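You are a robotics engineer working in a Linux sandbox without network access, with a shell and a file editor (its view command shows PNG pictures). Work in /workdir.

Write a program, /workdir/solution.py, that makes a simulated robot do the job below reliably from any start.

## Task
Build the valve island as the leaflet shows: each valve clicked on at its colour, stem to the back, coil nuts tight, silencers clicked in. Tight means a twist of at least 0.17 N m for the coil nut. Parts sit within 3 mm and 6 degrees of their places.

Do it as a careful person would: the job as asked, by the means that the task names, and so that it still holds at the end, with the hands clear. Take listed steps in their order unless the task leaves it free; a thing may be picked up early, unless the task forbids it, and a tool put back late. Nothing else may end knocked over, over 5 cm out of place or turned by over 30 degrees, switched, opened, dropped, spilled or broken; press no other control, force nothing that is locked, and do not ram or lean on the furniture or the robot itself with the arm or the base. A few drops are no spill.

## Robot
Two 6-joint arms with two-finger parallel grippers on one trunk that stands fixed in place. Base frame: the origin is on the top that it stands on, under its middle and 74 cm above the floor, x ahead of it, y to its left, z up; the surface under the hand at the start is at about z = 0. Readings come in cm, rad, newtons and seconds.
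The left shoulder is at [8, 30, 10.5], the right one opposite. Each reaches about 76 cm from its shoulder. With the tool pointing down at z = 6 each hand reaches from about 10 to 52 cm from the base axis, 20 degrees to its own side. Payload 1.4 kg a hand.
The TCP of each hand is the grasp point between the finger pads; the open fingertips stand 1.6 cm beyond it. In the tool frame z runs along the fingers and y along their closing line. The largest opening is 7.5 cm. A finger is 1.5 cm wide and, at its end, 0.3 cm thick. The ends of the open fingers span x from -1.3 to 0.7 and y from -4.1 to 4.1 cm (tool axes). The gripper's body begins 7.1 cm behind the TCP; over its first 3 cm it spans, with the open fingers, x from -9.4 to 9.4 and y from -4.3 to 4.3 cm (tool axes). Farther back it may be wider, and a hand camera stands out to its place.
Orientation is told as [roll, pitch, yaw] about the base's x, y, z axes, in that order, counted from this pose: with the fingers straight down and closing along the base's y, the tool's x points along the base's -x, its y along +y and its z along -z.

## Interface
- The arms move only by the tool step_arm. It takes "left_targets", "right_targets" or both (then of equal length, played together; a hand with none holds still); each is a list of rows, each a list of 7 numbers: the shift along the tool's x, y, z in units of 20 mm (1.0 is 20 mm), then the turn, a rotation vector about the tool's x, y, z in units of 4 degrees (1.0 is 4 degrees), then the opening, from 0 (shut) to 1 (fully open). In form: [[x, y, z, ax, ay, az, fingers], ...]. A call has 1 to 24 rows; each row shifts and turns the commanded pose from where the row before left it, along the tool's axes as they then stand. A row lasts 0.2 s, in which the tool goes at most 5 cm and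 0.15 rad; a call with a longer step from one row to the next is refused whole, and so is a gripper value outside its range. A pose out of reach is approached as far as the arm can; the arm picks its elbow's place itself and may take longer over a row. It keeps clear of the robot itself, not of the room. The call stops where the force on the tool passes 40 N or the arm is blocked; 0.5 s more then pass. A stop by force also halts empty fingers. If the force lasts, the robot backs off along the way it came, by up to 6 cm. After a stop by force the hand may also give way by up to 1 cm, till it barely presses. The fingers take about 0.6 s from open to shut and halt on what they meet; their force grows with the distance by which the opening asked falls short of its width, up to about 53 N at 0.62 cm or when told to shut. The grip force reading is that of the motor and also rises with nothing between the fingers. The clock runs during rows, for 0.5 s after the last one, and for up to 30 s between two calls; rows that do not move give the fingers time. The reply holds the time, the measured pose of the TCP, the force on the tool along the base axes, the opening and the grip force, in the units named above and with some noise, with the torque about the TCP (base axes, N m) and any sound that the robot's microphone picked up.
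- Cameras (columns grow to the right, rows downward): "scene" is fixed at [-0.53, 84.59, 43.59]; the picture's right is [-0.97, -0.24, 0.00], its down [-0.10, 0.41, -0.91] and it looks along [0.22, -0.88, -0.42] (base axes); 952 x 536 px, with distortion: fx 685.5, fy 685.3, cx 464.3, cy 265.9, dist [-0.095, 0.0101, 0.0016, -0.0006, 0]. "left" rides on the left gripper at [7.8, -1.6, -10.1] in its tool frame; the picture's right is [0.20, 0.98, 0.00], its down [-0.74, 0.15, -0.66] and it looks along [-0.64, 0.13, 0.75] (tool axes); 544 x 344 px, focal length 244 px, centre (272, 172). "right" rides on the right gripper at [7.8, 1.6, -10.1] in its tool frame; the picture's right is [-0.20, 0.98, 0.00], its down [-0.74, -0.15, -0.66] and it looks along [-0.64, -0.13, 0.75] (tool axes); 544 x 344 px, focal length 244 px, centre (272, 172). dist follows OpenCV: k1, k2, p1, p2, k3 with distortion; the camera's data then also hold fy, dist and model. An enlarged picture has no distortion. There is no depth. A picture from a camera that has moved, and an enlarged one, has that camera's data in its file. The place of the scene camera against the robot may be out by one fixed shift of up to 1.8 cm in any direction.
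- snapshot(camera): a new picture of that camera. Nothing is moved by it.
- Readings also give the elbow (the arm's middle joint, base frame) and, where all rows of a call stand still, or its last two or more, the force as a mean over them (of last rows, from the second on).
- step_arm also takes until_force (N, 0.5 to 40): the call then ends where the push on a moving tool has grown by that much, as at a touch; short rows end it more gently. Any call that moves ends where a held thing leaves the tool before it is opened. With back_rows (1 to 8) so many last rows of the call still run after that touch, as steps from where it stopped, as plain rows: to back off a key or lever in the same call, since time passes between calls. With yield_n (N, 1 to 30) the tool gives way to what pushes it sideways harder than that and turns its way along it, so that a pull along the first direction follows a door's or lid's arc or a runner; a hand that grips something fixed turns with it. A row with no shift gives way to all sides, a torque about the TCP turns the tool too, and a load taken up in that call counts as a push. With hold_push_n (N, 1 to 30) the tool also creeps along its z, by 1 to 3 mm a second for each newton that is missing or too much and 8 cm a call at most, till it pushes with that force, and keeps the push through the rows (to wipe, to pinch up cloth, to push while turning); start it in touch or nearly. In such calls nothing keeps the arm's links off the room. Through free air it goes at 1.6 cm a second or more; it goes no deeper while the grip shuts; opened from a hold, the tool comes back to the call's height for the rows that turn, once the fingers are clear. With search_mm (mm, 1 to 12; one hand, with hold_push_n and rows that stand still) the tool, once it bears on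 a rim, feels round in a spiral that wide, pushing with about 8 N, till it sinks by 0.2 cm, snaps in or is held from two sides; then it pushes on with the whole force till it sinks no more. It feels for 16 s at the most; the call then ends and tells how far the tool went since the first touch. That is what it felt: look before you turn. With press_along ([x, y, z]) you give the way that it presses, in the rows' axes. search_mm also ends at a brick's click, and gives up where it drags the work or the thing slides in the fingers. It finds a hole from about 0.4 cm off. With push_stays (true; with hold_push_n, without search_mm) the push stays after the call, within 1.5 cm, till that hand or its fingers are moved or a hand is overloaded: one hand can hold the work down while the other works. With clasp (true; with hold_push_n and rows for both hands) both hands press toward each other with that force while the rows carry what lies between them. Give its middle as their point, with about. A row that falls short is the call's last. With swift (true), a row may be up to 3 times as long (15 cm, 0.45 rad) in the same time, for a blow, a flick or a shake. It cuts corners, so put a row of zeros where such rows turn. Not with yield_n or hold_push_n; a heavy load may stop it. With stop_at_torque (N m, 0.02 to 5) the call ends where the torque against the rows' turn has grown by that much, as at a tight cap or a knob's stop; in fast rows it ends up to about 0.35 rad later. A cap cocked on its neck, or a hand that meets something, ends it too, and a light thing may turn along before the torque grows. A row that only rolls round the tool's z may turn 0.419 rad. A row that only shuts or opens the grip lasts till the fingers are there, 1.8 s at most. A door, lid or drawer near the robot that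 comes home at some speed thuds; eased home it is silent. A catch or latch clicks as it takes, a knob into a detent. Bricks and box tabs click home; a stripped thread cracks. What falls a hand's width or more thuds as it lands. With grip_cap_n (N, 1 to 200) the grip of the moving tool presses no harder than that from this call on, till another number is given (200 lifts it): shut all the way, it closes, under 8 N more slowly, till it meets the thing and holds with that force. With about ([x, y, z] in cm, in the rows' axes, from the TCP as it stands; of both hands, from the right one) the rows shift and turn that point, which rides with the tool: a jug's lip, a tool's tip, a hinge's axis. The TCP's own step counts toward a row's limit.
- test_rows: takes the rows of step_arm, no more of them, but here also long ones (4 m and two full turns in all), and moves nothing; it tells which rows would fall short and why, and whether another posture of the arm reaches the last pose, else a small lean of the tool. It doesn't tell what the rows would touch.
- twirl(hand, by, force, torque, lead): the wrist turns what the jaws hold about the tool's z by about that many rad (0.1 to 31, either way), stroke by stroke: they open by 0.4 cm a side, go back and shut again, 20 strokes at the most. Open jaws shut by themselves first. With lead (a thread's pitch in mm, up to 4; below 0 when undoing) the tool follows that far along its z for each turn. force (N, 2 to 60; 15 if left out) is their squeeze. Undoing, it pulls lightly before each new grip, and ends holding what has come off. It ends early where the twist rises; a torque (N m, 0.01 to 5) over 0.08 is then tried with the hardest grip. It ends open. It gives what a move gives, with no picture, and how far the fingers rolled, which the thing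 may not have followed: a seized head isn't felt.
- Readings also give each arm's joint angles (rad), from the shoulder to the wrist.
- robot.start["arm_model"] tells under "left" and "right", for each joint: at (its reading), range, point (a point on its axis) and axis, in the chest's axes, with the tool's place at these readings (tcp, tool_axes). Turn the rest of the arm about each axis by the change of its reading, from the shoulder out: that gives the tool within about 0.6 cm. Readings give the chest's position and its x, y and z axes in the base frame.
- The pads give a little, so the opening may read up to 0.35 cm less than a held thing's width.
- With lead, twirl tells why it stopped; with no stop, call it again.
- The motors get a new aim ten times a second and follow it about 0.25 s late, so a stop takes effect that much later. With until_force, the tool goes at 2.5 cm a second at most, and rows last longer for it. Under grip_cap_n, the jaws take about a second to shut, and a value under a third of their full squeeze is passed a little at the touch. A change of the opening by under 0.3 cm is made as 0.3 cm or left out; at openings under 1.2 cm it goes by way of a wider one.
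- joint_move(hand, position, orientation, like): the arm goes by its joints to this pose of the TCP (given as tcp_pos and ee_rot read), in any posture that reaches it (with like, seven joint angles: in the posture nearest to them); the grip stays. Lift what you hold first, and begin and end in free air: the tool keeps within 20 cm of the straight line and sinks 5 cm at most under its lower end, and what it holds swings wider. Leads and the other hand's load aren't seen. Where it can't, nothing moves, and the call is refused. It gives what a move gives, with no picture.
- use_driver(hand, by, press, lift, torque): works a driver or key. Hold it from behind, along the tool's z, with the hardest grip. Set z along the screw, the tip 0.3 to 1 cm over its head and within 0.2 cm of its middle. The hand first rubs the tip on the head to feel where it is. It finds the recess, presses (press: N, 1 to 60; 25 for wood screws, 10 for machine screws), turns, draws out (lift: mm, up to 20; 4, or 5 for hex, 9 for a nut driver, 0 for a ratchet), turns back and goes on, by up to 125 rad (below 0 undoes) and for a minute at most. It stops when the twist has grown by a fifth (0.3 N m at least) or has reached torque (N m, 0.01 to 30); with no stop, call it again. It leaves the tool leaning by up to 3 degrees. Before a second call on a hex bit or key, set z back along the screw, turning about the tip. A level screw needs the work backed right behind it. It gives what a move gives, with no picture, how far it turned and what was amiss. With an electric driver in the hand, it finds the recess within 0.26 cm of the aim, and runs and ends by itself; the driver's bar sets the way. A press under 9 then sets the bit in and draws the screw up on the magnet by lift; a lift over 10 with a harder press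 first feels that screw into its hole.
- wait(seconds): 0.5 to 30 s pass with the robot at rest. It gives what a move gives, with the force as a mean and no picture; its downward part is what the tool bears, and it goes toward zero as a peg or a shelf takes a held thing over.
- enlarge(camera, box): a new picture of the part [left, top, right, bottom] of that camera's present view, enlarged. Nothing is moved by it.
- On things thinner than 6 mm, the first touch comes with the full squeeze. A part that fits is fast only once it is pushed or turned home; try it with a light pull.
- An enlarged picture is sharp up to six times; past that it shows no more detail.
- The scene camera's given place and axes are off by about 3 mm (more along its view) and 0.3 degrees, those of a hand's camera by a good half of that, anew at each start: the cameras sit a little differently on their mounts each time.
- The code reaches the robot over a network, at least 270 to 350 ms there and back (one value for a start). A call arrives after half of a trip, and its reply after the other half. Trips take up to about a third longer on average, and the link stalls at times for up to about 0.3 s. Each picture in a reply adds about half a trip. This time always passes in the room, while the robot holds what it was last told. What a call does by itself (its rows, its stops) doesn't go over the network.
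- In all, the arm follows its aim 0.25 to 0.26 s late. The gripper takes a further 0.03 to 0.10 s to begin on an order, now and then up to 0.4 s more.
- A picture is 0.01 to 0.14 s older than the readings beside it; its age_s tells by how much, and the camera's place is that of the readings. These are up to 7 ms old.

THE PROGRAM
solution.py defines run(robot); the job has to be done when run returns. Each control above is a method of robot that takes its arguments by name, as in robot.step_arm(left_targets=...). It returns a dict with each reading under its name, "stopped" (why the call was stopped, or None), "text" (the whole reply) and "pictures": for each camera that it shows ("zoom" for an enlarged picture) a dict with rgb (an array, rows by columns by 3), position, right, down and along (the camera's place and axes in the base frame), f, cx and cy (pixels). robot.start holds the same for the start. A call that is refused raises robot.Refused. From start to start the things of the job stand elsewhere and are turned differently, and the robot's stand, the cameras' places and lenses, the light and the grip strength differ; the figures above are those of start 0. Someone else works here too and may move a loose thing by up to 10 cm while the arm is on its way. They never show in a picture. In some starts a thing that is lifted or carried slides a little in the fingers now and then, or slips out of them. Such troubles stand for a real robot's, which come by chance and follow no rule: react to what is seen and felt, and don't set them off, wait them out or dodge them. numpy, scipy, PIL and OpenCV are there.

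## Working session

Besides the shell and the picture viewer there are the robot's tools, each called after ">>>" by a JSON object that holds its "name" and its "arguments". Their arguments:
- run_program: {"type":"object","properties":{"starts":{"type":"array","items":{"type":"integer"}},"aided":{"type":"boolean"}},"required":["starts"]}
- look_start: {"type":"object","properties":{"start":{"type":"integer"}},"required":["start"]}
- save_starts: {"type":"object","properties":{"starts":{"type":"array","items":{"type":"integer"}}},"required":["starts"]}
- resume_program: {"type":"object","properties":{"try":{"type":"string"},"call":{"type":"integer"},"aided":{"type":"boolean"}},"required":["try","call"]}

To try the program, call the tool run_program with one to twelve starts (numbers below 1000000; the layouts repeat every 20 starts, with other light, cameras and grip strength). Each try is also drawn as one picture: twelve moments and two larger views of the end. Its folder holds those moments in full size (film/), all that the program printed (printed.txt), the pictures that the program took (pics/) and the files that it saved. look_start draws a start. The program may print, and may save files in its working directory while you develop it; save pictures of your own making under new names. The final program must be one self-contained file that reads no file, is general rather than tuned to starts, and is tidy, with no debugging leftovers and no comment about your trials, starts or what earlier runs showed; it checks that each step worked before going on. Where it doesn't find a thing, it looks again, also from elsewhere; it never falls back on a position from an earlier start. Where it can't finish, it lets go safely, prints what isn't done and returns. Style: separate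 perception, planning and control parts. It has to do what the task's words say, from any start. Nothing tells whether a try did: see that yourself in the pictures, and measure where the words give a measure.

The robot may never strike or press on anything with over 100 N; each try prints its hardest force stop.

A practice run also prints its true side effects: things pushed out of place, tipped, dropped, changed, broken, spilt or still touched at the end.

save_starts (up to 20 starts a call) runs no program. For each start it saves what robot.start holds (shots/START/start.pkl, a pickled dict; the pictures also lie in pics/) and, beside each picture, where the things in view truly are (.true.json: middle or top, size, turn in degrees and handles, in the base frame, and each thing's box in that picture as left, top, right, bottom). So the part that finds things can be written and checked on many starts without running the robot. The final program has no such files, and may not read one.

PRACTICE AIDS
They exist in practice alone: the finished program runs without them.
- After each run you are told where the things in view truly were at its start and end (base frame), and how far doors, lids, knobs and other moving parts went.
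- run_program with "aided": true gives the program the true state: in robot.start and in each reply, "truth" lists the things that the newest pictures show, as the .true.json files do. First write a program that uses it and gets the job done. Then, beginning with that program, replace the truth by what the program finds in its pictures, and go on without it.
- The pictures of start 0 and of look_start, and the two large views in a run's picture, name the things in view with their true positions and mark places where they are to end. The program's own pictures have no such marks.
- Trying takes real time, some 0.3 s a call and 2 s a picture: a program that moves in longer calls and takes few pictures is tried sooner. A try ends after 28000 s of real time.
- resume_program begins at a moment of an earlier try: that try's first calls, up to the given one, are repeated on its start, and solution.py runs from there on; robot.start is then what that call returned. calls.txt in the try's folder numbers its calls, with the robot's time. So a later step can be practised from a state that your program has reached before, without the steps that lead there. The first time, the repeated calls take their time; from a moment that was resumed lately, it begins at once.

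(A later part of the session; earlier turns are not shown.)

View /workdir/v/a.png

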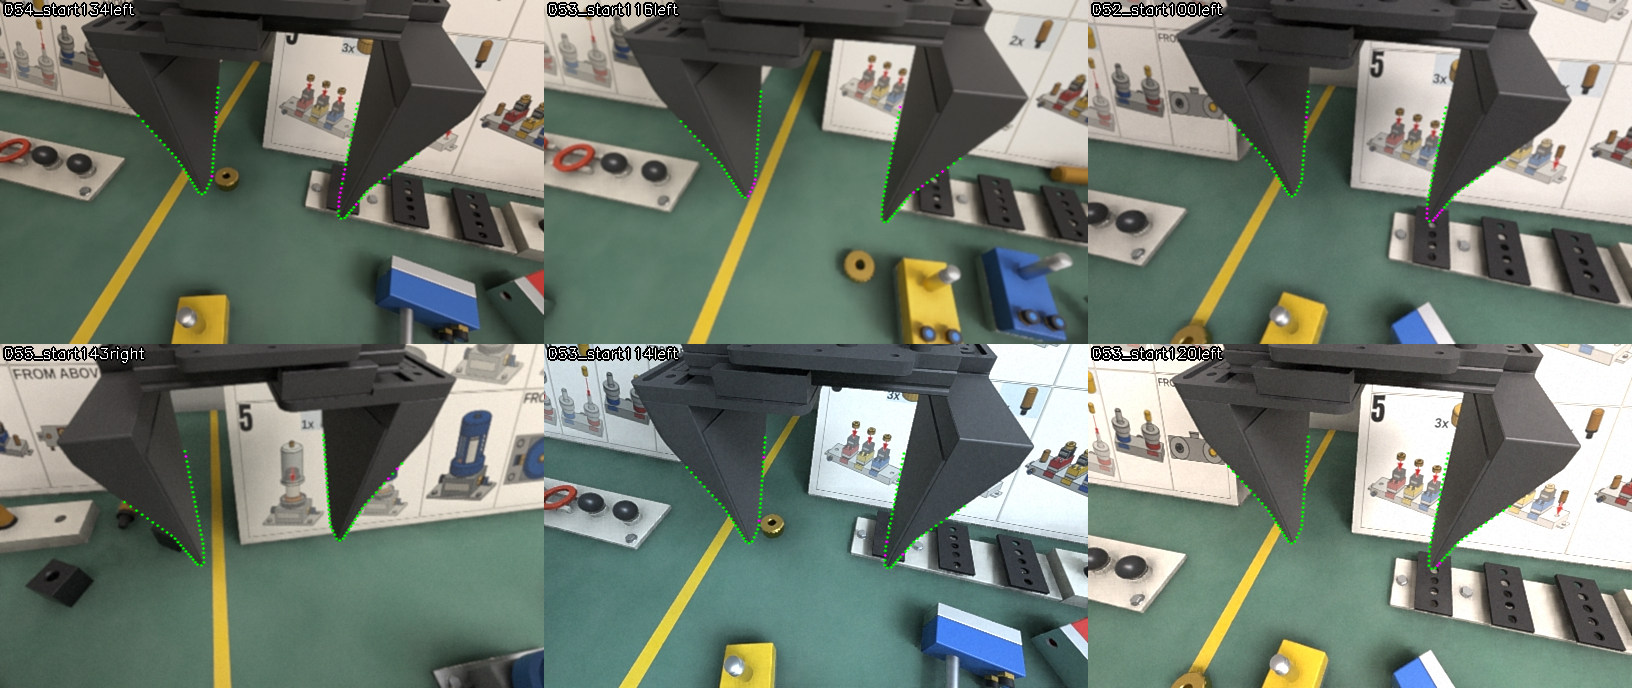

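```bash
cd /workdir; wc -l src/*; cat src/k_job.py; cat src/i_skills.py
```

```text
   288 src/a_geometry.py
   163 src/b_models.py
   247 src/c_vision.py
   243 src/d_detect.py
   350 src/e_scene.py
   205 src/f_kinematics.py
   457 src/g_planning.py
   215 src/h_control.py
   283 src/i_skills.py
   358 src/j_fitting.py
   112 src/k_job.py
  2921 total


# ======================================================================================
# The job
# ======================================================================================

PATIENCE = 12


class Job:
    """Takes the leaflet's steps in their order, and tries each again after trouble."""

    def __init__(self, robot):
        self.robot, self.fitter = robot, Fitter(robot)
        self.scene, self.attempt = self.fitter.scene, 0

    def steps(self):
        """Each kind of part with the seats that it goes on."""
        valves = [(VALVES[colour], (y,)) for colour, y in zip(self.scene.colours, STATIONS)]
        return [(GASKET, STATIONS), *valves, (COIL, STATIONS), (NUT, STATIONS), (SILENCER, PORTS)]

    def open_seats(self, kind, seats):
        return [y for y in seats if not any(p.kind is kind and p.seat == y and p.firm for p in self.scene.parts)]

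    def undone(self):
        """What is left to do, in words."""
        if self.scene.colours is None:
            return ["everything"]
        counts = [(len(self.open_seats(kind, seats)), kind.name) for kind, seats in self.steps()]
        return ["%d x %s" % (count, name) for count, name in counts if count]

    def persist(self, action, *arguments):
        """Does something, and after trouble recovers and does it again. Moves that were not begun count for little."""
        self.attempt = 0
        while True:
            try:
                if self.attempt:
                    self.fitter.recover()
                return action(*arguments)
            except (Trouble, self.robot.Refused) as trouble:
                log("TROUBLE", trouble)  #dev
                save_state(self.fitter, "t%d" % DEV["calls"])  #dev
                self.attempt += 0.15 if isinstance(trouble, Barred) else 1
                if self.attempt >= PATIENCE:
                    raise Trouble(str(trouble)) from trouble

    def survey(self):
        self.fitter.survey(0.15 if self.attempt else 0.0, 2 if self.attempt < 2 else 1)

    def next_move(self, kind, goals):
        """Has a hand take a part, unless one is held, and tells where that part goes."""
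        fitter, scene = self.fitter, self.scene
        move = None
        if fitter.held is None:
            if not scene.loose(kind) or kind in scene.last_seen:
                fitter.find(kind)
            for coil in scene.loose(kind) if kind is COIL else ():
                fitter.read_label(coil)
            move = plan_move(scene, scene.loose(kind), goals, fitter.random, np.clip(self.attempt - 1, 0, 3))
            if move is None:
                fitter.look_round(scene.loose(kind))
                raise Trouble("no %s can be gripped" % kind.name)
            fitter.take(move)
            move = None if move.part.needs_regrasp else adapted(scene, move)
        move = move or plan_held(scene, fitter.held, fitter.arm.hand, fitter.arm.width, goals, fitter.random)
        if move is None:
            fitter.lay_down()
            raise Trouble("the %s cannot be mounted from its grip" % kind.name)
        return move

    def install(self, kind, seats):
        """Gets one more part of a kind onto one of the seats, by way of the table if it must be gripped anew."""
        fitter = self.fitter
        for _ in range(7):
            started = [p for p in self.scene.parts if p.kind is kind and p.mounted and not p.firm]
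            if started:
                return (fitter.tighten if kind is NUT else fitter.secure)(started[0])
            move = self.next_move(kind, [seat_of(self.scene, kind, y) for y in seats])
            (fitter.mount if move.place.final else fitter.set_down)(move)
        raise Trouble("the %s cannot be brought to its seat" % kind.name)

    def build(self):
        """Builds the island. Returns the faults that a last look at it shows."""
        self.persist(self.survey)
        save_state(self.fitter, "survey")  #dev
        for kind, seats in self.steps():
            while left := self.open_seats(kind, seats):
                self.persist(self.install, kind, left)
                save_state(self.fitter, "p%d" % sum(p.mounted for p in self.scene.parts))  #dev
        return self.persist(self.fitter.review)

    def withdraw(self):
        """Lays down what is held, and takes the hands clear."""
        if self.fitter.held is not None:
            self.fitter.recover()
        if self.fitter.held is not None:
            self.fitter.lay_down()
        self.fitter.park()


def run(robot):
    job = Job(robot)
    try:
        faults = job.build()
    except Trouble as trouble:
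        faults = [str(trouble)]
    try:
        job.persist(job.withdraw)
    except Trouble as trouble:
        faults.append("the hands are not clear: %s" % trouble)
    faults += ["not mounted: " + left for left in job.undone()]
    print("Not done: " + "; ".join(faults) if faults else "The valve island is built.")


# ======================================================================================
# Control: looking, travelling, taking and setting down
# ======================================================================================

SURVEY = np.array([[0.5, -0.3, 1.9, 1.4, 2.3, -1.8], [0.5, 0, 1.7, 1.3, 1.1, 1.8], [0.2, 0, 1.7, 1.3, 0.9, 1.6],
                   [0, -0.3, 1.9, 1.4, 1.2, 1.3], [-0.5, 0, 1.5, 1.3, 1.3, 1.3], [-0.6, -0.1, 1.7, 1.4, 1.1, 1.8]])
RISEN = np.array([0, 0, 1.55, 1.35, 1.57, 0])
TRAVEL_SPEED, EMPTY, SLIPPED = 3.5, 0.6, 0.45
FIRM_GRIP, SOFT_GRIP = 200, 14


class Worker:
    """The two arms with their cameras. One arm works at a time; the other is parked."""

    def __init__(self, robot):
        self.robot, self.calibration = robot, Calibration(robot.start)
        self.scene, self.random = Scene(self.calibration), np.random.default_rng(0)
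        self.arms = {hand: Arm(robot, hand, self.calibration) for hand in HANDS}
        self.lenses = {hand: lens_of(robot.start["pictures"][hand]) for hand in HANDS}
        self.arm, self.balance, self.held = self.arms[HANDS[0]], {}, None

    def room(self, without=None):
        return Room(self.scene, self.arm.hand, {hand: arm.q for hand, arm in self.arms.items()}, without)

    def shoot(self, points=None):
        """Takes a picture; if points are given, one that is enlarged round them."""
        hand = self.arm.hand
        if points is None:
            picture = self.robot.snapshot(camera=hand)["pictures"][hand]
        else:
            box = zoom_box(self.lenses[hand], moved(inverse(self.calibration.camera(hand, self.arm.q)), points))
            picture = self.robot.enlarge(camera=hand, box=box)["pictures"]["zoom"]
        shot = Shot(picture, hand, self.arm.width, self.calibration, self.balance.get(hand))
        if points is None:
            self.balance[hand] = shot.view.balance
        keep(shot, picture)  #dev
        return shot

    def use(self, hand):
        if hand != self.arm.hand:
            self.park()
            self.arm = self.arms[hand]

    def park(self):
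        if np.abs(self.arm.q - PARKED).max() > 0.1:
            self.travel(PARKED)

    def travel(self, q, opening=None):
        """Takes the arm to a posture by a free route. The fingers change their opening once they are there."""
        arm = self.arm
        load = None if self.held is None else moved(self.held.grip, self.held.kind.shape.skin)
        arm.get_in_step()
        arm.trim = np.eye(4)
        path = self.room().route(arm.q, q, max(arm.width, opening or 0), load)
        if path is None:
            arm.chain.barred.append(q)
            raise Barred("no free route")
        arm.follow(path, TRAVEL_SPEED, rest=1, test=True)
        if opening not in (None, arm.opening):
            arm.fingers(opening)

    def hover(self, hand, tool, rise, opening=None):
        """Takes a hand to a height above a tool pose."""
        self.use(hand)
        self.travel(self.calibration.leaning_posture(hand, shifted(tool, rise * Z)), opening)

    def rise(self, height):
        self.arm.line(shifted(self.arm.pose, height * Z), 1.0, rest=1, free=False)

    def look_at(self, points, distance, normals=None):
        """Takes a picture of points from the best viewpoint of either hand. Returns None if there is none."""
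        views = []
        for hand, arm in self.arms.items():
            room = Room(self.scene, hand, dict.fromkeys(HANDS, PARKED))
            views.append((*room.viewpoint(arm.q, points, distance, self.random, normals), hand))
        _, q, hand = max(views, key=lambda view: view[0])
        if q is None:
            return None
        self.use(hand)
        self.travel(q, SHUT)
        shot = self.shoot()
        self.scene.sight_manifold(shot)
        return shot

    def _tour(self, postures, via):
        """Takes a picture in each posture; the arm comes and goes by way of another, and ends parked."""
        self.arm.opening = SHUT
        self.arm.get_in_step()
        self.arm.follow(via[None], TRAVEL_SPEED)
        for q in postures:
            self.arm.follow(q[None], TRAVEL_SPEED, rest=1)
            yield self.shoot()
        self.arm.follow(np.array([via, PARKED]), TRAVEL_SPEED)

    def survey(self, jitter, hands):
        """Looks over the table with both hands, calibrates at least so many on the manifold, and finds the parts."""
        scene, shots = self.scene, {}
        for hand, self.arm in self.arms.items():
            shots[hand] = list(self._tour(SURVEY + jitter * self.random.uniform(-1, 1, SURVEY.shape), RISEN))
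        found = [hand for hand in HANDS if scene.find_manifold(shots[hand])]
        if not found:
            raise Trouble("the manifold was not found")
        for shot in sum((shots[hand] for hand in found), []):
            if shot.sighted is None:
                scene.sight_manifold(shot)
        for hand in sorted(HANDS, key=found.count):
            self.arm = self.arms[hand]
            for shot in self._tour(manifold_views(scene, hand), READY):
                shots[hand].append(shot)
                if hand in found:
                    scene.sight_manifold(shot)
                elif scene.find_manifold([shot]):
                    found.append(hand)
        if len(found) < hands:
            raise Trouble("the manifold was not seen by both hands")
        shots = sum((shots[hand] for hand in found), [])
        log("survey", found, [s.sighted is not None for s in shots])  #dev
        scene.take_stock(shots)

    def find(self, kind):
        """Looks for a part that is missing, from ever new places."""
        scene, missing, shots = self.scene, self.scene.missing(kind), []
        near, fallen = scene.last_seen.pop(kind, (None, False))
        for place, centre in search_places(scene, near):
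            shot = self.look_at(place + CROSS * (7, 7, 0), 25)
            if shot is not None:
                shots = [shot] + shots[:2]
                scene.search(shots, [kind], centre, fallen)
                log("find", kind.name, place, missing, scene.missing(kind))  #dev
                if scene.missing(kind) < missing:
                    scene.carve(shots)
                    return
        scene.last_seen[kind] = (near, True)
        raise Trouble("a %s was not found" % kind.name)

    def look_round(self, parts):
        """Looks again at parts and at the room round them, from two places each."""
        for part in parts:
            points, side = part.middle + CROSS * (4, 4, 0), self.random.uniform(-1, 1, 3) * (1, 1, 0)
            shots = [self.look_at(points, 20, unit(Z + way)[None]) for way in (side, -side)]
            self.scene.search(list(filter(None, shots)))
            self.scene.carve(filter(None, shots))
            self.locate(part)

    def read_label(self, coil):
        """Looks at the sides of a coil until it is plain which of them has the label, or until it gives up."""
        for _ in range(6):
            if coil.label_known:
                return
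            sides = coil.pose @ CUBE[coil.label >= min(-1.5, coil.label.max() - 1.2)]
            sides = sides[sides[:, 2, 0] < 0.7]
            shot = self.look_at((sides @ (-1.41, 0, COIL_HEIGHT / 2, 1))[:, :3], 15, -sides[:, :3, 0])
            if shot is not None:
                self.locate(coil)
            log("label", coil.label, math.degrees(math.atan2(coil.pose[1, 0], coil.pose[0, 0])) - 90, truth_of(coil))  #dev

    def locate(self, part):
        """Finds the pose of a part under the hand. The height at which it seems to rest tells the hand's own height."""
        shape = part.kind.shape
        shot = self.shoot(moved(part.pose, shape.middle + (shape.reach + 1.5) * CROSS))
        others = self.scene.surroundings(shot, part)
        fit = fit_part(shot, shape, part.pose, resting_doubt(part.pose, 0.4, 6 * DEG, 0.3, DEG), others)
        sag = moved(fit.pose, part.kind.body)[2] - part.middle[2]
        if part.mishaps or fit.quality < GOOD_PART:
            leaning = fit_leaning(shot, part.kind, part.pose, others)
            log("leaning %.2f %.2f" % (fit.quality, leaning.quality), to_step(leaning.pose @ inverse(fit.pose))[3:] / DEG)  #dev
            if leaning.quality > max(fit.quality, GOOD_PART) + 0.08:
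                fit, sag = leaning, 0.0
        show(shot, fit, part.kind.name)  #dev
        if fit.quality < GOOD_PART:
            log("locate failed %.2f %.2f" % (fit.quality, fit.share), part.middle, truth_of(part))  #dev
            self.scene.forget(part, part.middle, part.mishaps > 0)
            raise Trouble("the %s is not where it was" % part.kind.name)
        shot.correct(-sag * Z)
        self.arm.trim_by(shot)
        part.pose, part.quality = shifted(fit.pose, -sag * Z), fit.quality
        if part.kind is COIL:
            part.weigh_label(shot, self.scene.surroundings(shot, part))

    def _opening(self, part, tool, width):
        """The widest opening for which there is room round a grasp."""
        room, q = self.room(part), self.calibration.posture(self.arm.hand, tool)[None]
        openings = np.minimum(width + np.array([2.0, 1.5, 1.1, LEAST_GAP]), FULL_OPENING)
        clear = np.array([room.around(q, opening)[0, 0] for opening in openings])
        return openings[np.argmax(clear >= min(0.35, clear.max() - 0.05))]

    def take(self, move):
        """Goes over a part, makes sure of where it is, grips it and lifts it."""
        self.use(move.hand)
        arm, part = self.arm, move.part
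        rise, grasp = rise_over(part.kind, part.pose), inverse(part.pose) @ move.tool
        self.hover(move.hand, move.tool, rise, self._opening(part, move.tool, move.width))
        self.locate(part)
        tool = nearest_tool(part.kind, part.pose, inverse(grasp), move.tool)
        log("take", part.kind.name, move.hand, "shift", (tool - move.tool)[:3, 3], "tilt %d" % math.degrees(math.acos(-tool[2, 2])), "open %.1f" % arm.opening, "sag %.2f" % -arm.trim[2, 3], "q %.2f" % part.quality, truth_of(part), "->", move.place.y)  #dev
        if separation(tool, move.tool)[0] > 0.8 or separation(tool, move.tool)[1] > 12 * DEG:
            raise Trouble("the %s has moved" % part.kind.name)
        overlap = moved(part.pose, part.kind.shape.corners)[:, 2].max() - moved(tool, FINGER_TIP * Z)[2]
        gap = arm.opening - move.width
        for height in (rise, overlap + 0.6) if gap < 1.3 else (rise,):
            arm.line(shifted(tool, height * Z), test=True)
            arm.settle(shifted(tool, height * Z), gap / 6, tries=3, worst=0.6)
        arm.line(tool, 1.0, rest=1, test=True)
        arm.settle(tool, 0.15, tries=5, vertical=0.5)
        sink = max(0, OVERLAP - 0.1 - overlap) + 0.15 * min(part.mishaps, 2)
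        if sink > 0:
            arm.line(shifted(tool, -sink * Z), 0.3, rest=1, free=False)
        miss = (arm.pose - tool)[:3, 3]  #dev
        arm.fingers(0, SOFT_GRIP if part.kind is GASKET else FIRM_GRIP)
        log("  at grasp", miss, "width", arm.width, move.width, arm.reply[arm.hand + "_grasp_force"])  #dev
        if abs(arm.width - move.width + 0.1) > 0.4:
            part.upset()
            raise Trouble("the %s was not gripped well" % part.kind.name)
        part.grip, part.width, self.held = inverse(grasp), arm.width, part
        part.needs_regrasp = part.kind is COIL and not part.label_known
        self.rise(rise)
        self.see_grip()

    def see_grip(self, shot=None):
        """Measures how the held part sits in the fingers."""
        part, shape = self.held, self.held.kind.shape
        if abs(self.arm.width - part.width) > SLIPPED:
            raise Trouble("the %s has slipped" % part.kind.name)
        shot = shot or self.shoot(moved(self.arm.pose @ part.grip, shape.middle + 1.3 * shape.reach * CROSS))
        part.grip = self.scene.fit_held(shot, part)

    def release(self, pose, rise, seat=None):
        """Lets go of the held part, which then lies at a pose or on a seat, and rises."""
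        arm, part = self.arm, self.held
        arm.relax()
        arm.fingers(min(self._opening(part, arm.pose, arm.width), arm.width + LET_GO))
        part.pose, part.seat, part.grip, self.held = pose, seat, None, None
        self.rise(rise)

    def set_down(self, move):
        self.hover(move.hand, move.put, move.place.rise)
        self.see_grip()
        tool = nearest_tool(self.held.kind, move.place.pose, self.held.grip, move.put)
        self.arm.line(shifted(tool, -0.15 * Z), 0.8, rest=1, free=False, test=True)
        self.release(move.place.pose, move.place.rise)

    def lay_down(self):
        """Gets rid of the held part without dropping it."""
        move = plan_lay_down(self.scene, self.held, self.arm.hand, self.arm.pose, self.random)
        if move is None:
            raise Trouble("there is no room to lay the %s down" % self.held.kind.name)
        self.set_down(move)
        self.scene.forget(move.part, move.part.middle, True)

    def recover(self):
        """After trouble: notes a part that has slipped, frees empty fingers and gets into free air."""
        arm, part = self.arm, self.held
        if part is not None:
            arm.fingers(0)
            if arm.width < EMPTY:
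                self.held = None
                self.scene.forget(part, moved(arm.pose @ part.grip, part.kind.body), True)
        elif arm.opening < SHUT:
            arm.fingers(arm.width + 1.2)
        if self.room().clearance(arm.q, arm.width)[0] < 0.8:
            self._back_off()
        arm.get_in_step()
        if self.held is not None and abs(arm.width - part.width) > SLIPPED:
            part.grip, part.width = self.scene.fit_slid(self.shoot(), part), arm.width
            self.lay_down()
        elif self.held is not None:
            self.see_grip()

    def _back_off(self):
        """Rises into free air; in one hop, and also to a side, if the robot itself is in the way."""
        arm, room = self.arm, self.room()
        least = min(0, room.joint_margin(arm.pose, 0))
        if room.joint_margin(arm.pose, 3.5) >= least:
            with contextlib.suppress(Trouble):
                arm.line(shifted(arm.pose, 3.5 * Z), 1.0, rest=1, free=False, test=True)
                return
        for shift in 3.5 * Z + 2.5 * np.array([0 * X, X, -X, Y, -Y]):
            if room.joint_margin(shifted(arm.pose, shift), 0) >= least:
                with contextlib.suppress(Trouble):
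                    arm.hop(shift)
                    return
```

```bash
cd /workdir; cat src/j_fitting.py
```

```text
# ======================================================================================
# Control: mounting parts on the manifold, and tightening the nuts
# ======================================================================================

NUDGES = 0.15 * np.array([0 * X, 0 * X, X, -X, Y, -Y])
SEAT_SHIFT, SEAT_TURN, COIL_TURN = 0.22, 4 * DEG, 5.2 * DEG
PLACE_SHIFT, PLACE_TURN = 0.3, 6 * DEG
STRADDLE, WIDE_OF_COIL, WIDE_OF_NUT = 1.8, 4.4, 5.2
RUNNING_GRIP, TURNING_SPEED = 25, 3.4
THREAD_PITCH, FREE_TURNS, MOST_TURNS, SLACK_STEPS = 0.1, 5.3, 10, 40


class TwistGauge:
    """Tells from the wrist's torque, less what it reads while the nut runs free, whether the nut seats and is tight."""

    SEATING, TIGHT = 0.13, 0.32

    def __init__(self):
        self.idle, self.firm, self.patience = [0.1], [0.0, 0.0], 0

    def note(self, reading):
        twist = reading - np.median(self.idle)
        if self.seating:
            self.firm.append(twist)
        elif twist < self.SEATING:
            self.idle.append(reading)
        self.patience = 8 if twist > self.SEATING else max(0, self.patience - 1)

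    @property
    def seating(self):
        return self.patience > 0

    @property
    def tight(self):
        return np.mean(sorted(self.firm)[-2:]) > self.TIGHT


class Fitter(Worker):
    """A worker that also mounts parts."""

    def __init__(self, robot):
        super().__init__(robot)
        self.gauges = collections.defaultdict(TwistGauge)

    def _sighted_shot(self, points):
        """A picture in which the manifold has been sighted, if possible one enlarged round points; or None."""
        for zoom in (points, None):
            shot = self.shoot(zoom)
            if self.scene.sight_manifold(shot):
                return shot
        return None

    def see_island(self, seat, more=()):
        """Measures the hand against the manifold, from a picture round a seat."""
        shot = self._sighted_shot(np.vstack([moved(seat, CROSS * (4, 7, 3)), *more]))
        if shot is None:
            raise Trouble("the manifold was not seen")
        self.arm.trim_by(shot)
        return shot

    def _see_held_at(self, y):
        part, grip = self.held, self.held.grip
        corners = moved(self.arm.pose @ grip, part.kind.shape.corners)
        self.see_grip(self.see_island(seat_pose(self.scene, part.kind, y), corners))
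        if angle_between(grip[:3, 2], part.grip[:3, 2]) > 14 * DEG:
            raise Trouble("the %s has swung in the fingers" % part.kind.name)

    def _goal(self, y, above, nudge=0):
        """The tool's pose that has the held part over its seat."""
        kind = self.held.kind
        return shifted(nearest_tool(kind, seat_pose(self.scene, kind, y, above), self.held.grip, self.arm.pose), nudge)

    def _height(self, y):
        """How far the held part is above its seat."""
        return (self.arm.pose @ self.held.grip - seat_pose(self.scene, self.held.kind, y))[2, 3]

    def _click(self, tool, point, most):
        """Presses ever harder at a point of the tool. Tells whether a click was heard."""
        for force in np.arange(10, most + 1, 3):
            try:
                self.arm.press(tool, -force * Z, point)
            except Trouble:
                if not self.arm.clicked:
                    raise
            log("   push", force, (self.arm.pose - tool)[:3, 3], self.arm.reply[self.arm.hand + "_ft_force"], self.arm.clicked)  #dev
            if self.arm.clicked or (self.arm.pose - tool)[2, 3] < -0.3:
                break
        return self.arm.clicked

    def _lower(self, y, nudge):
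        """Lines the held part up with its pins, stem or hole, and lowers it with a light push."""
        arm, entry = self.arm, self.held.kind.seat.entry
        self._see_held_at(y)
        if self._height(y) < entry:
            self.rise(entry + 0.6 - self._height(y))
        arm.line(self._goal(y, entry + 0.35, nudge), 0.8, rest=1)
        arm.settle(self._goal(y, entry + 0.35, nudge), 0.06, tries=3, worst=0.8)
        self._see_held_at(y)
        log("  over", err(self, arm, seat_pose(self.scene, self.held.kind, y)), truth_of(self.held, arm.pose @ self.held.grip))  #dev
        arm.settle(self._goal(y, entry + 0.35, nudge), 0.06, tries=4)
        arm.line(self._goal(y, entry - 0.5, nudge), 0.3, free=False)
        arm.press(self._goal(y, entry - 0.5), -4 * Z, self.held.grip[:3, 3])
        log("  entered", err(self, arm, seat_pose(self.scene, self.held.kind, y)), arm.reply[arm.hand + "_ft_force"])  #dev

    def _drive(self, y):
        """Takes a lowered part as far home as its grip can. Tells whether it is on its guides."""
        arm, part, kind = self.arm, self.held, self.held.kind
        if self._height(y) > kind.seat.entry - 0.1:
            return False
        if kind is NUT:
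            return self._start_thread(y)
        if kind.seat.push:
            if self._click(self._goal(y, 0), part.grip[:3, 3], 22):
                return True
            self._see_held_at(y)
        for height in (kind.seat.entry - 1.3, 0) if kind is COIL else ():
            if self._height(y) < height + 2.9:
                arm.line(self._goal(y, height), 0.5, free=False)
                arm.press(self._goal(y, height), -3 * Z, part.grip[:3, 3])
        return self._height(y) < kind.seat.caught

    def mount(self, move):
        """Puts the held part on its seat and lets go; a nut is only started on its thread."""
        arm, part, y, kind = self.arm, self.held, move.place.y, self.held.kind
        self.hover(arm.hand, plan_nut_entry(self.scene, move) if kind is NUT else move.put, move.place.rise)
        arm.clicked = False
        for nudge in NUDGES:
            self._lower(y, nudge)
            if self._drive(y):
                break
            arm.relax()
            self.rise(1)
        else:
            part.needs_regrasp = True
            raise Trouble("the %s does not go on" % kind.name)
        part.home = arm.clicked or not kind.seat.push
        self.release(seat_pose(self.scene, kind, y), rise_over(kind, np.eye(4)) + 0.5, y)

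    def secure(self, part):
        """Looks whether a part sits on its seat, presses it down if it is not home, and notes how it is left."""
        for presses_left in (2, 1, 0):
            off = self.inspect(part)
            if off is None:
                self.scene.forget(part, part.middle, True)
                raise Trouble("the %s is not on its seat" % part.kind.name)
            if part.home and np.abs(off[:2]).max() < 0.4 and off[2] < SEAT_SHIFT and np.abs(off[3:]).max() < SEAT_TURN:
                part.firm, part.pose = True, seat_pose(self.scene, part.kind, part.seat)
                return
            if not presses_left or np.abs(off[:2]).max() > 0.4 or abs(off[5]) > SEAT_TURN:
                break
            self.press_down(part)
        part.seat = None
        part.upset()
        raise Trouble("the %s does not sit well" % part.kind.name)

    def inspect(self, part):
        """A part's small step from its seat, seen from where the hand is or from elsewhere; None if it is not there."""
        seat, off, best = seat_pose(self.scene, part.kind, part.seat), None, FAIR_PART
        for attempt in range(3):
            if attempt:
                self.look_at(moved(seat, part.kind.shape.solids[0].corners), 17)
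            shot = self._sighted_shot(moved(seat, CROSS * (4, 7, 4)))
            fit = shot and self.scene.fit_seated(shot, part)
            if fit and fit.quality > best:
                off, best = self.scene.off_seat(shot, part, fit), fit.quality
            if best > GOOD_PART:
                break
        return off

    def review(self):
        """Looks at the parts that show on the island, and more closely at any that seems amiss. Returns the faults."""
        def in_place(part, off):
            if off is not None and part.kind is COIL:
                return abs(off[5]) < PLACE_TURN
            return off is not None and np.linalg.norm(off[:3]) < PLACE_SHIFT and np.linalg.norm(off[3:]) < PLACE_TURN

        scene = self.scene
        doubtful = [part for part in scene.parts if part.mounted and part.kind is not GASKET]
        front = [(-1.5, y, z) for y in PORTS + STATIONS for z in (5, 9)]
        shot = self.look_at(moved(scene.manifold, front), 22, -X[None])
        for part in list(doubtful) if shot and shot.sighted is not None else ():
            fit = scene.fit_seated(shot, part)
            if fit.quality > GOOD_PART and in_place(part, scene.off_seat(shot, part, fit)):
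                doubtful.remove(part)
        return ["a %s does not seem to be in its place" % part.kind.name
                for part in doubtful if not in_place(part, self.inspect(part))]

    def _come_down(self, part, tip, above, opening, yaw_step, turn=0.0):
        """Brings the fingertips to some way above a height on a seated part, which may be turned on its seat.

        Returns the tool's pose for that height and no turn.
        """
        hand, tool = plan_upright(self.scene, part, tip, opening, yaw_step, turn)
        if hand is None:
            raise Trouble("the %s cannot be reached on its seat" % part.kind.name)
        seat, approach = seat_pose(self.scene, part.kind, part.seat), frame(-above * Z, about(2, -turn))
        self.hover(hand, tool @ approach, rise_over(part.kind, np.eye(4)), opening)
        self.see_island(seat)
        tool = seat_pose(self.scene, part.kind, part.seat) @ inverse(seat) @ tool
        self.arm.line(tool @ approach, 1.0, rest=1)
        self.arm.settle(tool @ approach, 0.1, tries=3)
        return tool

    def press_down(self, part):
        """Presses on the top of a part with the fingertips."""
        kind = part.kind
        top, proud = kind.shape.solids[0].corners[:, 2].max(), part.pose[2, 3] - kind.seat.z
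        tool = self._come_down(part, top, proud + 0.5, *((SHUT, 30 * DEG) if kind.round else (STRADDLE, HALF)))
        arm = self.arm
        arm.line(tool, 0.3, free=False)
        if kind.seat.push:
            arm.clicked = False
            self._click(tool, FINGER_TIP * Z, kind.seat.push)
        else:
            arm.press(tool, -5 * Z, FINGER_TIP * Z)
        part.home = True
        arm.relax()
        self.rise(rise_over(kind, np.eye(4)))

    def square_up(self, coil, error):
        """Turns back a coil that has crept round its stem by an angle."""
        tool = self._come_down(coil, 1.6, 0, WIDE_OF_COIL, QUARTER, error)
        arm = self.arm
        arm.fingers(0, FIRM_GRIP)
        arm.line(tool, 0.5, rest=1, free=False)
        arm.relax()
        arm.fingers(WIDE_OF_COIL)
        self.rise(rise_over(COIL, np.eye(4)))

    def _start_thread(self, y):
        """Gives the held nut a first stroke, leaning on it lightly. Tells whether it then sits on its stem."""
        arm, nut = self.arm, self.held
        tools = plan_first_stroke(self.scene, arm.hand, y, self._goal(y, self._height(y)))
        arm.relax()
        arm.fingers(0, RUNNING_GRIP)
        arm.follow(arm.posture(frame(-0.25 * Z) @ tools), TURNING_SPEED, free=False)
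        self._see_held_at(y)
        off = (inverse(seat_pose(self.scene, NUT, y)) @ arm.pose @ nut.grip)[:3, 3]
        log("  started", len(tools), off, truth_of(nut, arm.pose @ nut.grip))  #dev
        nut.turns = len(tools) * STROKE_STEP / FULL
        if np.linalg.norm(off[:2]) < 0.6 and off[2] < NUT.seat.caught or self._holds_against_pull():
            return True
        arm.follow(arm.posture(frame(Z) @ tools[::-1]), TURNING_SPEED, free=False)
        return False

    def _holds_against_pull(self):
        """Tries the held part with a light pull."""
        height = self.arm.pose[2, 3]
        self.rise(1.2)
        return self.arm.pose[2, 3] < height + 0.45

    def _round_nut(self, nut, yaws, lift=0.0):
        """Tool poses for a grip on a nut, at the height to which it has come down."""
        return upright_tools(seat_pose(self.scene, NUT, nut.seat, max(0, nut.proud - 0.1)), NUT_GRIP + lift, yaws)

    def _turn(self, nut, yaws, lift, **options):
        self.arm.follow(self.arm.posture(self._round_nut(nut, yaws, lift)), TURNING_SPEED, **options)

    def _fingertips(self, nut):
        """Where the fingertips are, from the middle of the top of a nut's coil."""
        return moved(inverse(seat_pose(self.scene, NUT, nut.seat)) @ self.arm.pose, FINGER_TIP * Z)

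    def _grip_nut(self, nut, yaw, force):
        self.arm.settle(self._round_nut(nut, [yaw])[0], 0.22, tries=8, vertical=1.0, worst=0.32)
        self.arm.fingers(0, force)
        if abs(self.arm.width - 2.25) > 0.35:
            raise Trouble("the nut was not gripped well")

    def _stroke(self, nut, yaws):
        """Grips the nut and turns it clockwise: lightly while it runs, and in small firm steps once it seats.

        The stroke ends early if the fingertips sink towards the coil. Returns the yaws that were passed.
        """
        arm, gauge, done = self.arm, self.gauges[nut], 1
        self._grip_nut(nut, yaws[0], FIRM_GRIP if gauge.seating else RUNNING_GRIP)
        while done < len(yaws) and not gauge.tight:
            seating = gauge.seating
            step = yaws[done:][:1 if seating else 12 if nut.turns > FREE_TURNS else 46]
            self._turn(nut, step, -0.05, free=False)
            turns = len(step) * STROKE_STEP / FULL
            done, nut.turns, nut.proud = done + len(step), nut.turns + turns, nut.proud - turns * THREAD_PITCH
            gauge.note(arm.twist)
            log("   twist %.2f" % arm.twist, gauge.seating, "%.2f" % nut.turns, "lead %.3f" % (arm.chain.backward(arm.aim) - arm.q)[5], arm.width, self._fingertips(nut))  #dev
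            if self._fingertips(nut)[2] < 0.15:
                break
            if gauge.seating != seating:
                arm.fingers(0, FIRM_GRIP if gauge.seating else RUNNING_GRIP)
        if gauge.seating:
            arm.relax()
        arm.fingers(WIDE_OF_NUT)
        return yaws[:done]

    def _measure_nut(self, nut):
        off = self.inspect(nut)
        if off is None or np.abs(off[:2]).max() > 0.5:
            self.scene.forget(nut, nut.middle, True)
            raise Trouble("a coil nut is not on its stem")
        nut.proud = max(0, off[2])
        nut.pose = seat_pose(self.scene, NUT, nut.seat, nut.proud)

    def _straddle(self, nut, end):
        """Brings open fingers round a nut, at one end of the longest stroke. Returns the stroke's yaws."""
        hand, yaws = plan_strokes(self.scene, nut.seat)
        if len(yaws) < 8:
            raise Trouble("no hand can turn a coil nut")
        self.hover(hand, self._round_nut(nut, yaws)[end], 2.5, WIDE_OF_NUT)
        self.see_island(seat_pose(self.scene, NUT, nut.seat))
        self.arm.line(self._round_nut(nut, yaws, 0.1)[end], 0.8, rest=1)
        return yaws

    def _run_down(self, nut):
        """Turns a nut stroke by stroke until its twist is well over what is asked."""
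        yaws, limit = self._straddle(nut, 0), nut.turns + MOST_TURNS
        while True:
            passed = self._stroke(nut, yaws)
            if self.gauges[nut].tight or nut.turns > limit:
                break
            self._turn(nut, passed[::-1], 0.1, rest=1)
        self.rise(2.5)
        log("tighten", self.arm.hand, len(yaws), self.gauges[nut].tight, np.array(self.gauges[nut].firm), nut.turns)  #dev

    def _slacken(self, nut):
        """Undoes a nut just enough to free its coil, in small steps; gives up if the fingers roll off it."""
        yaws = self._straddle(nut, -1)[::-1][:SLACK_STEPS]
        self._grip_nut(nut, yaws[0], FIRM_GRIP)
        del self.gauges[nut]
        for yaw in yaws[1:]:
            self._turn(nut, [yaw], 0, free=False)
            nut.turns -= STROKE_STEP / FULL
            log("   slack %.2f" % self.arm.twist, "lead %.3f" % (self.arm.chain.backward(self.arm.aim) - self.arm.q)[5], self.arm.width, self._fingertips(nut))  #dev
            if np.linalg.norm(self._fingertips(nut)[:2]) > 0.5:
                break
        self.arm.relax()
        self.arm.fingers(WIDE_OF_NUT)
        self.rise(2.5)

    def tighten(self, nut):
        """Tightens a nut, and checks that it is down and that its coil has stayed square."""
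        self._measure_nut(nut)
        if not self.gauges[nut].tight:
            self._run_down(nut)
            self._measure_nut(nut)
        if nut.proud > SEAT_SHIFT and self.gauges[nut].tight:
            self.press_down(nut)
            self._measure_nut(nut)
        if nut.proud > SEAT_SHIFT or not self.gauges[nut].tight:
            del self.gauges[nut]
            raise Trouble("a coil nut is not tight")
        coil = next(part for part in self.scene.parts if part.kind is COIL and part.seat == nut.seat)
        off = self.inspect(coil)
        if off is not None and abs(off[5]) > COIL_TURN and coil.mishaps < 3:
            coil.mishaps += 1
            self._slacken(nut)
            self.square_up(coil, off[5])
            raise Trouble("a coil has turned on its stem")
        nut.firm = True
```

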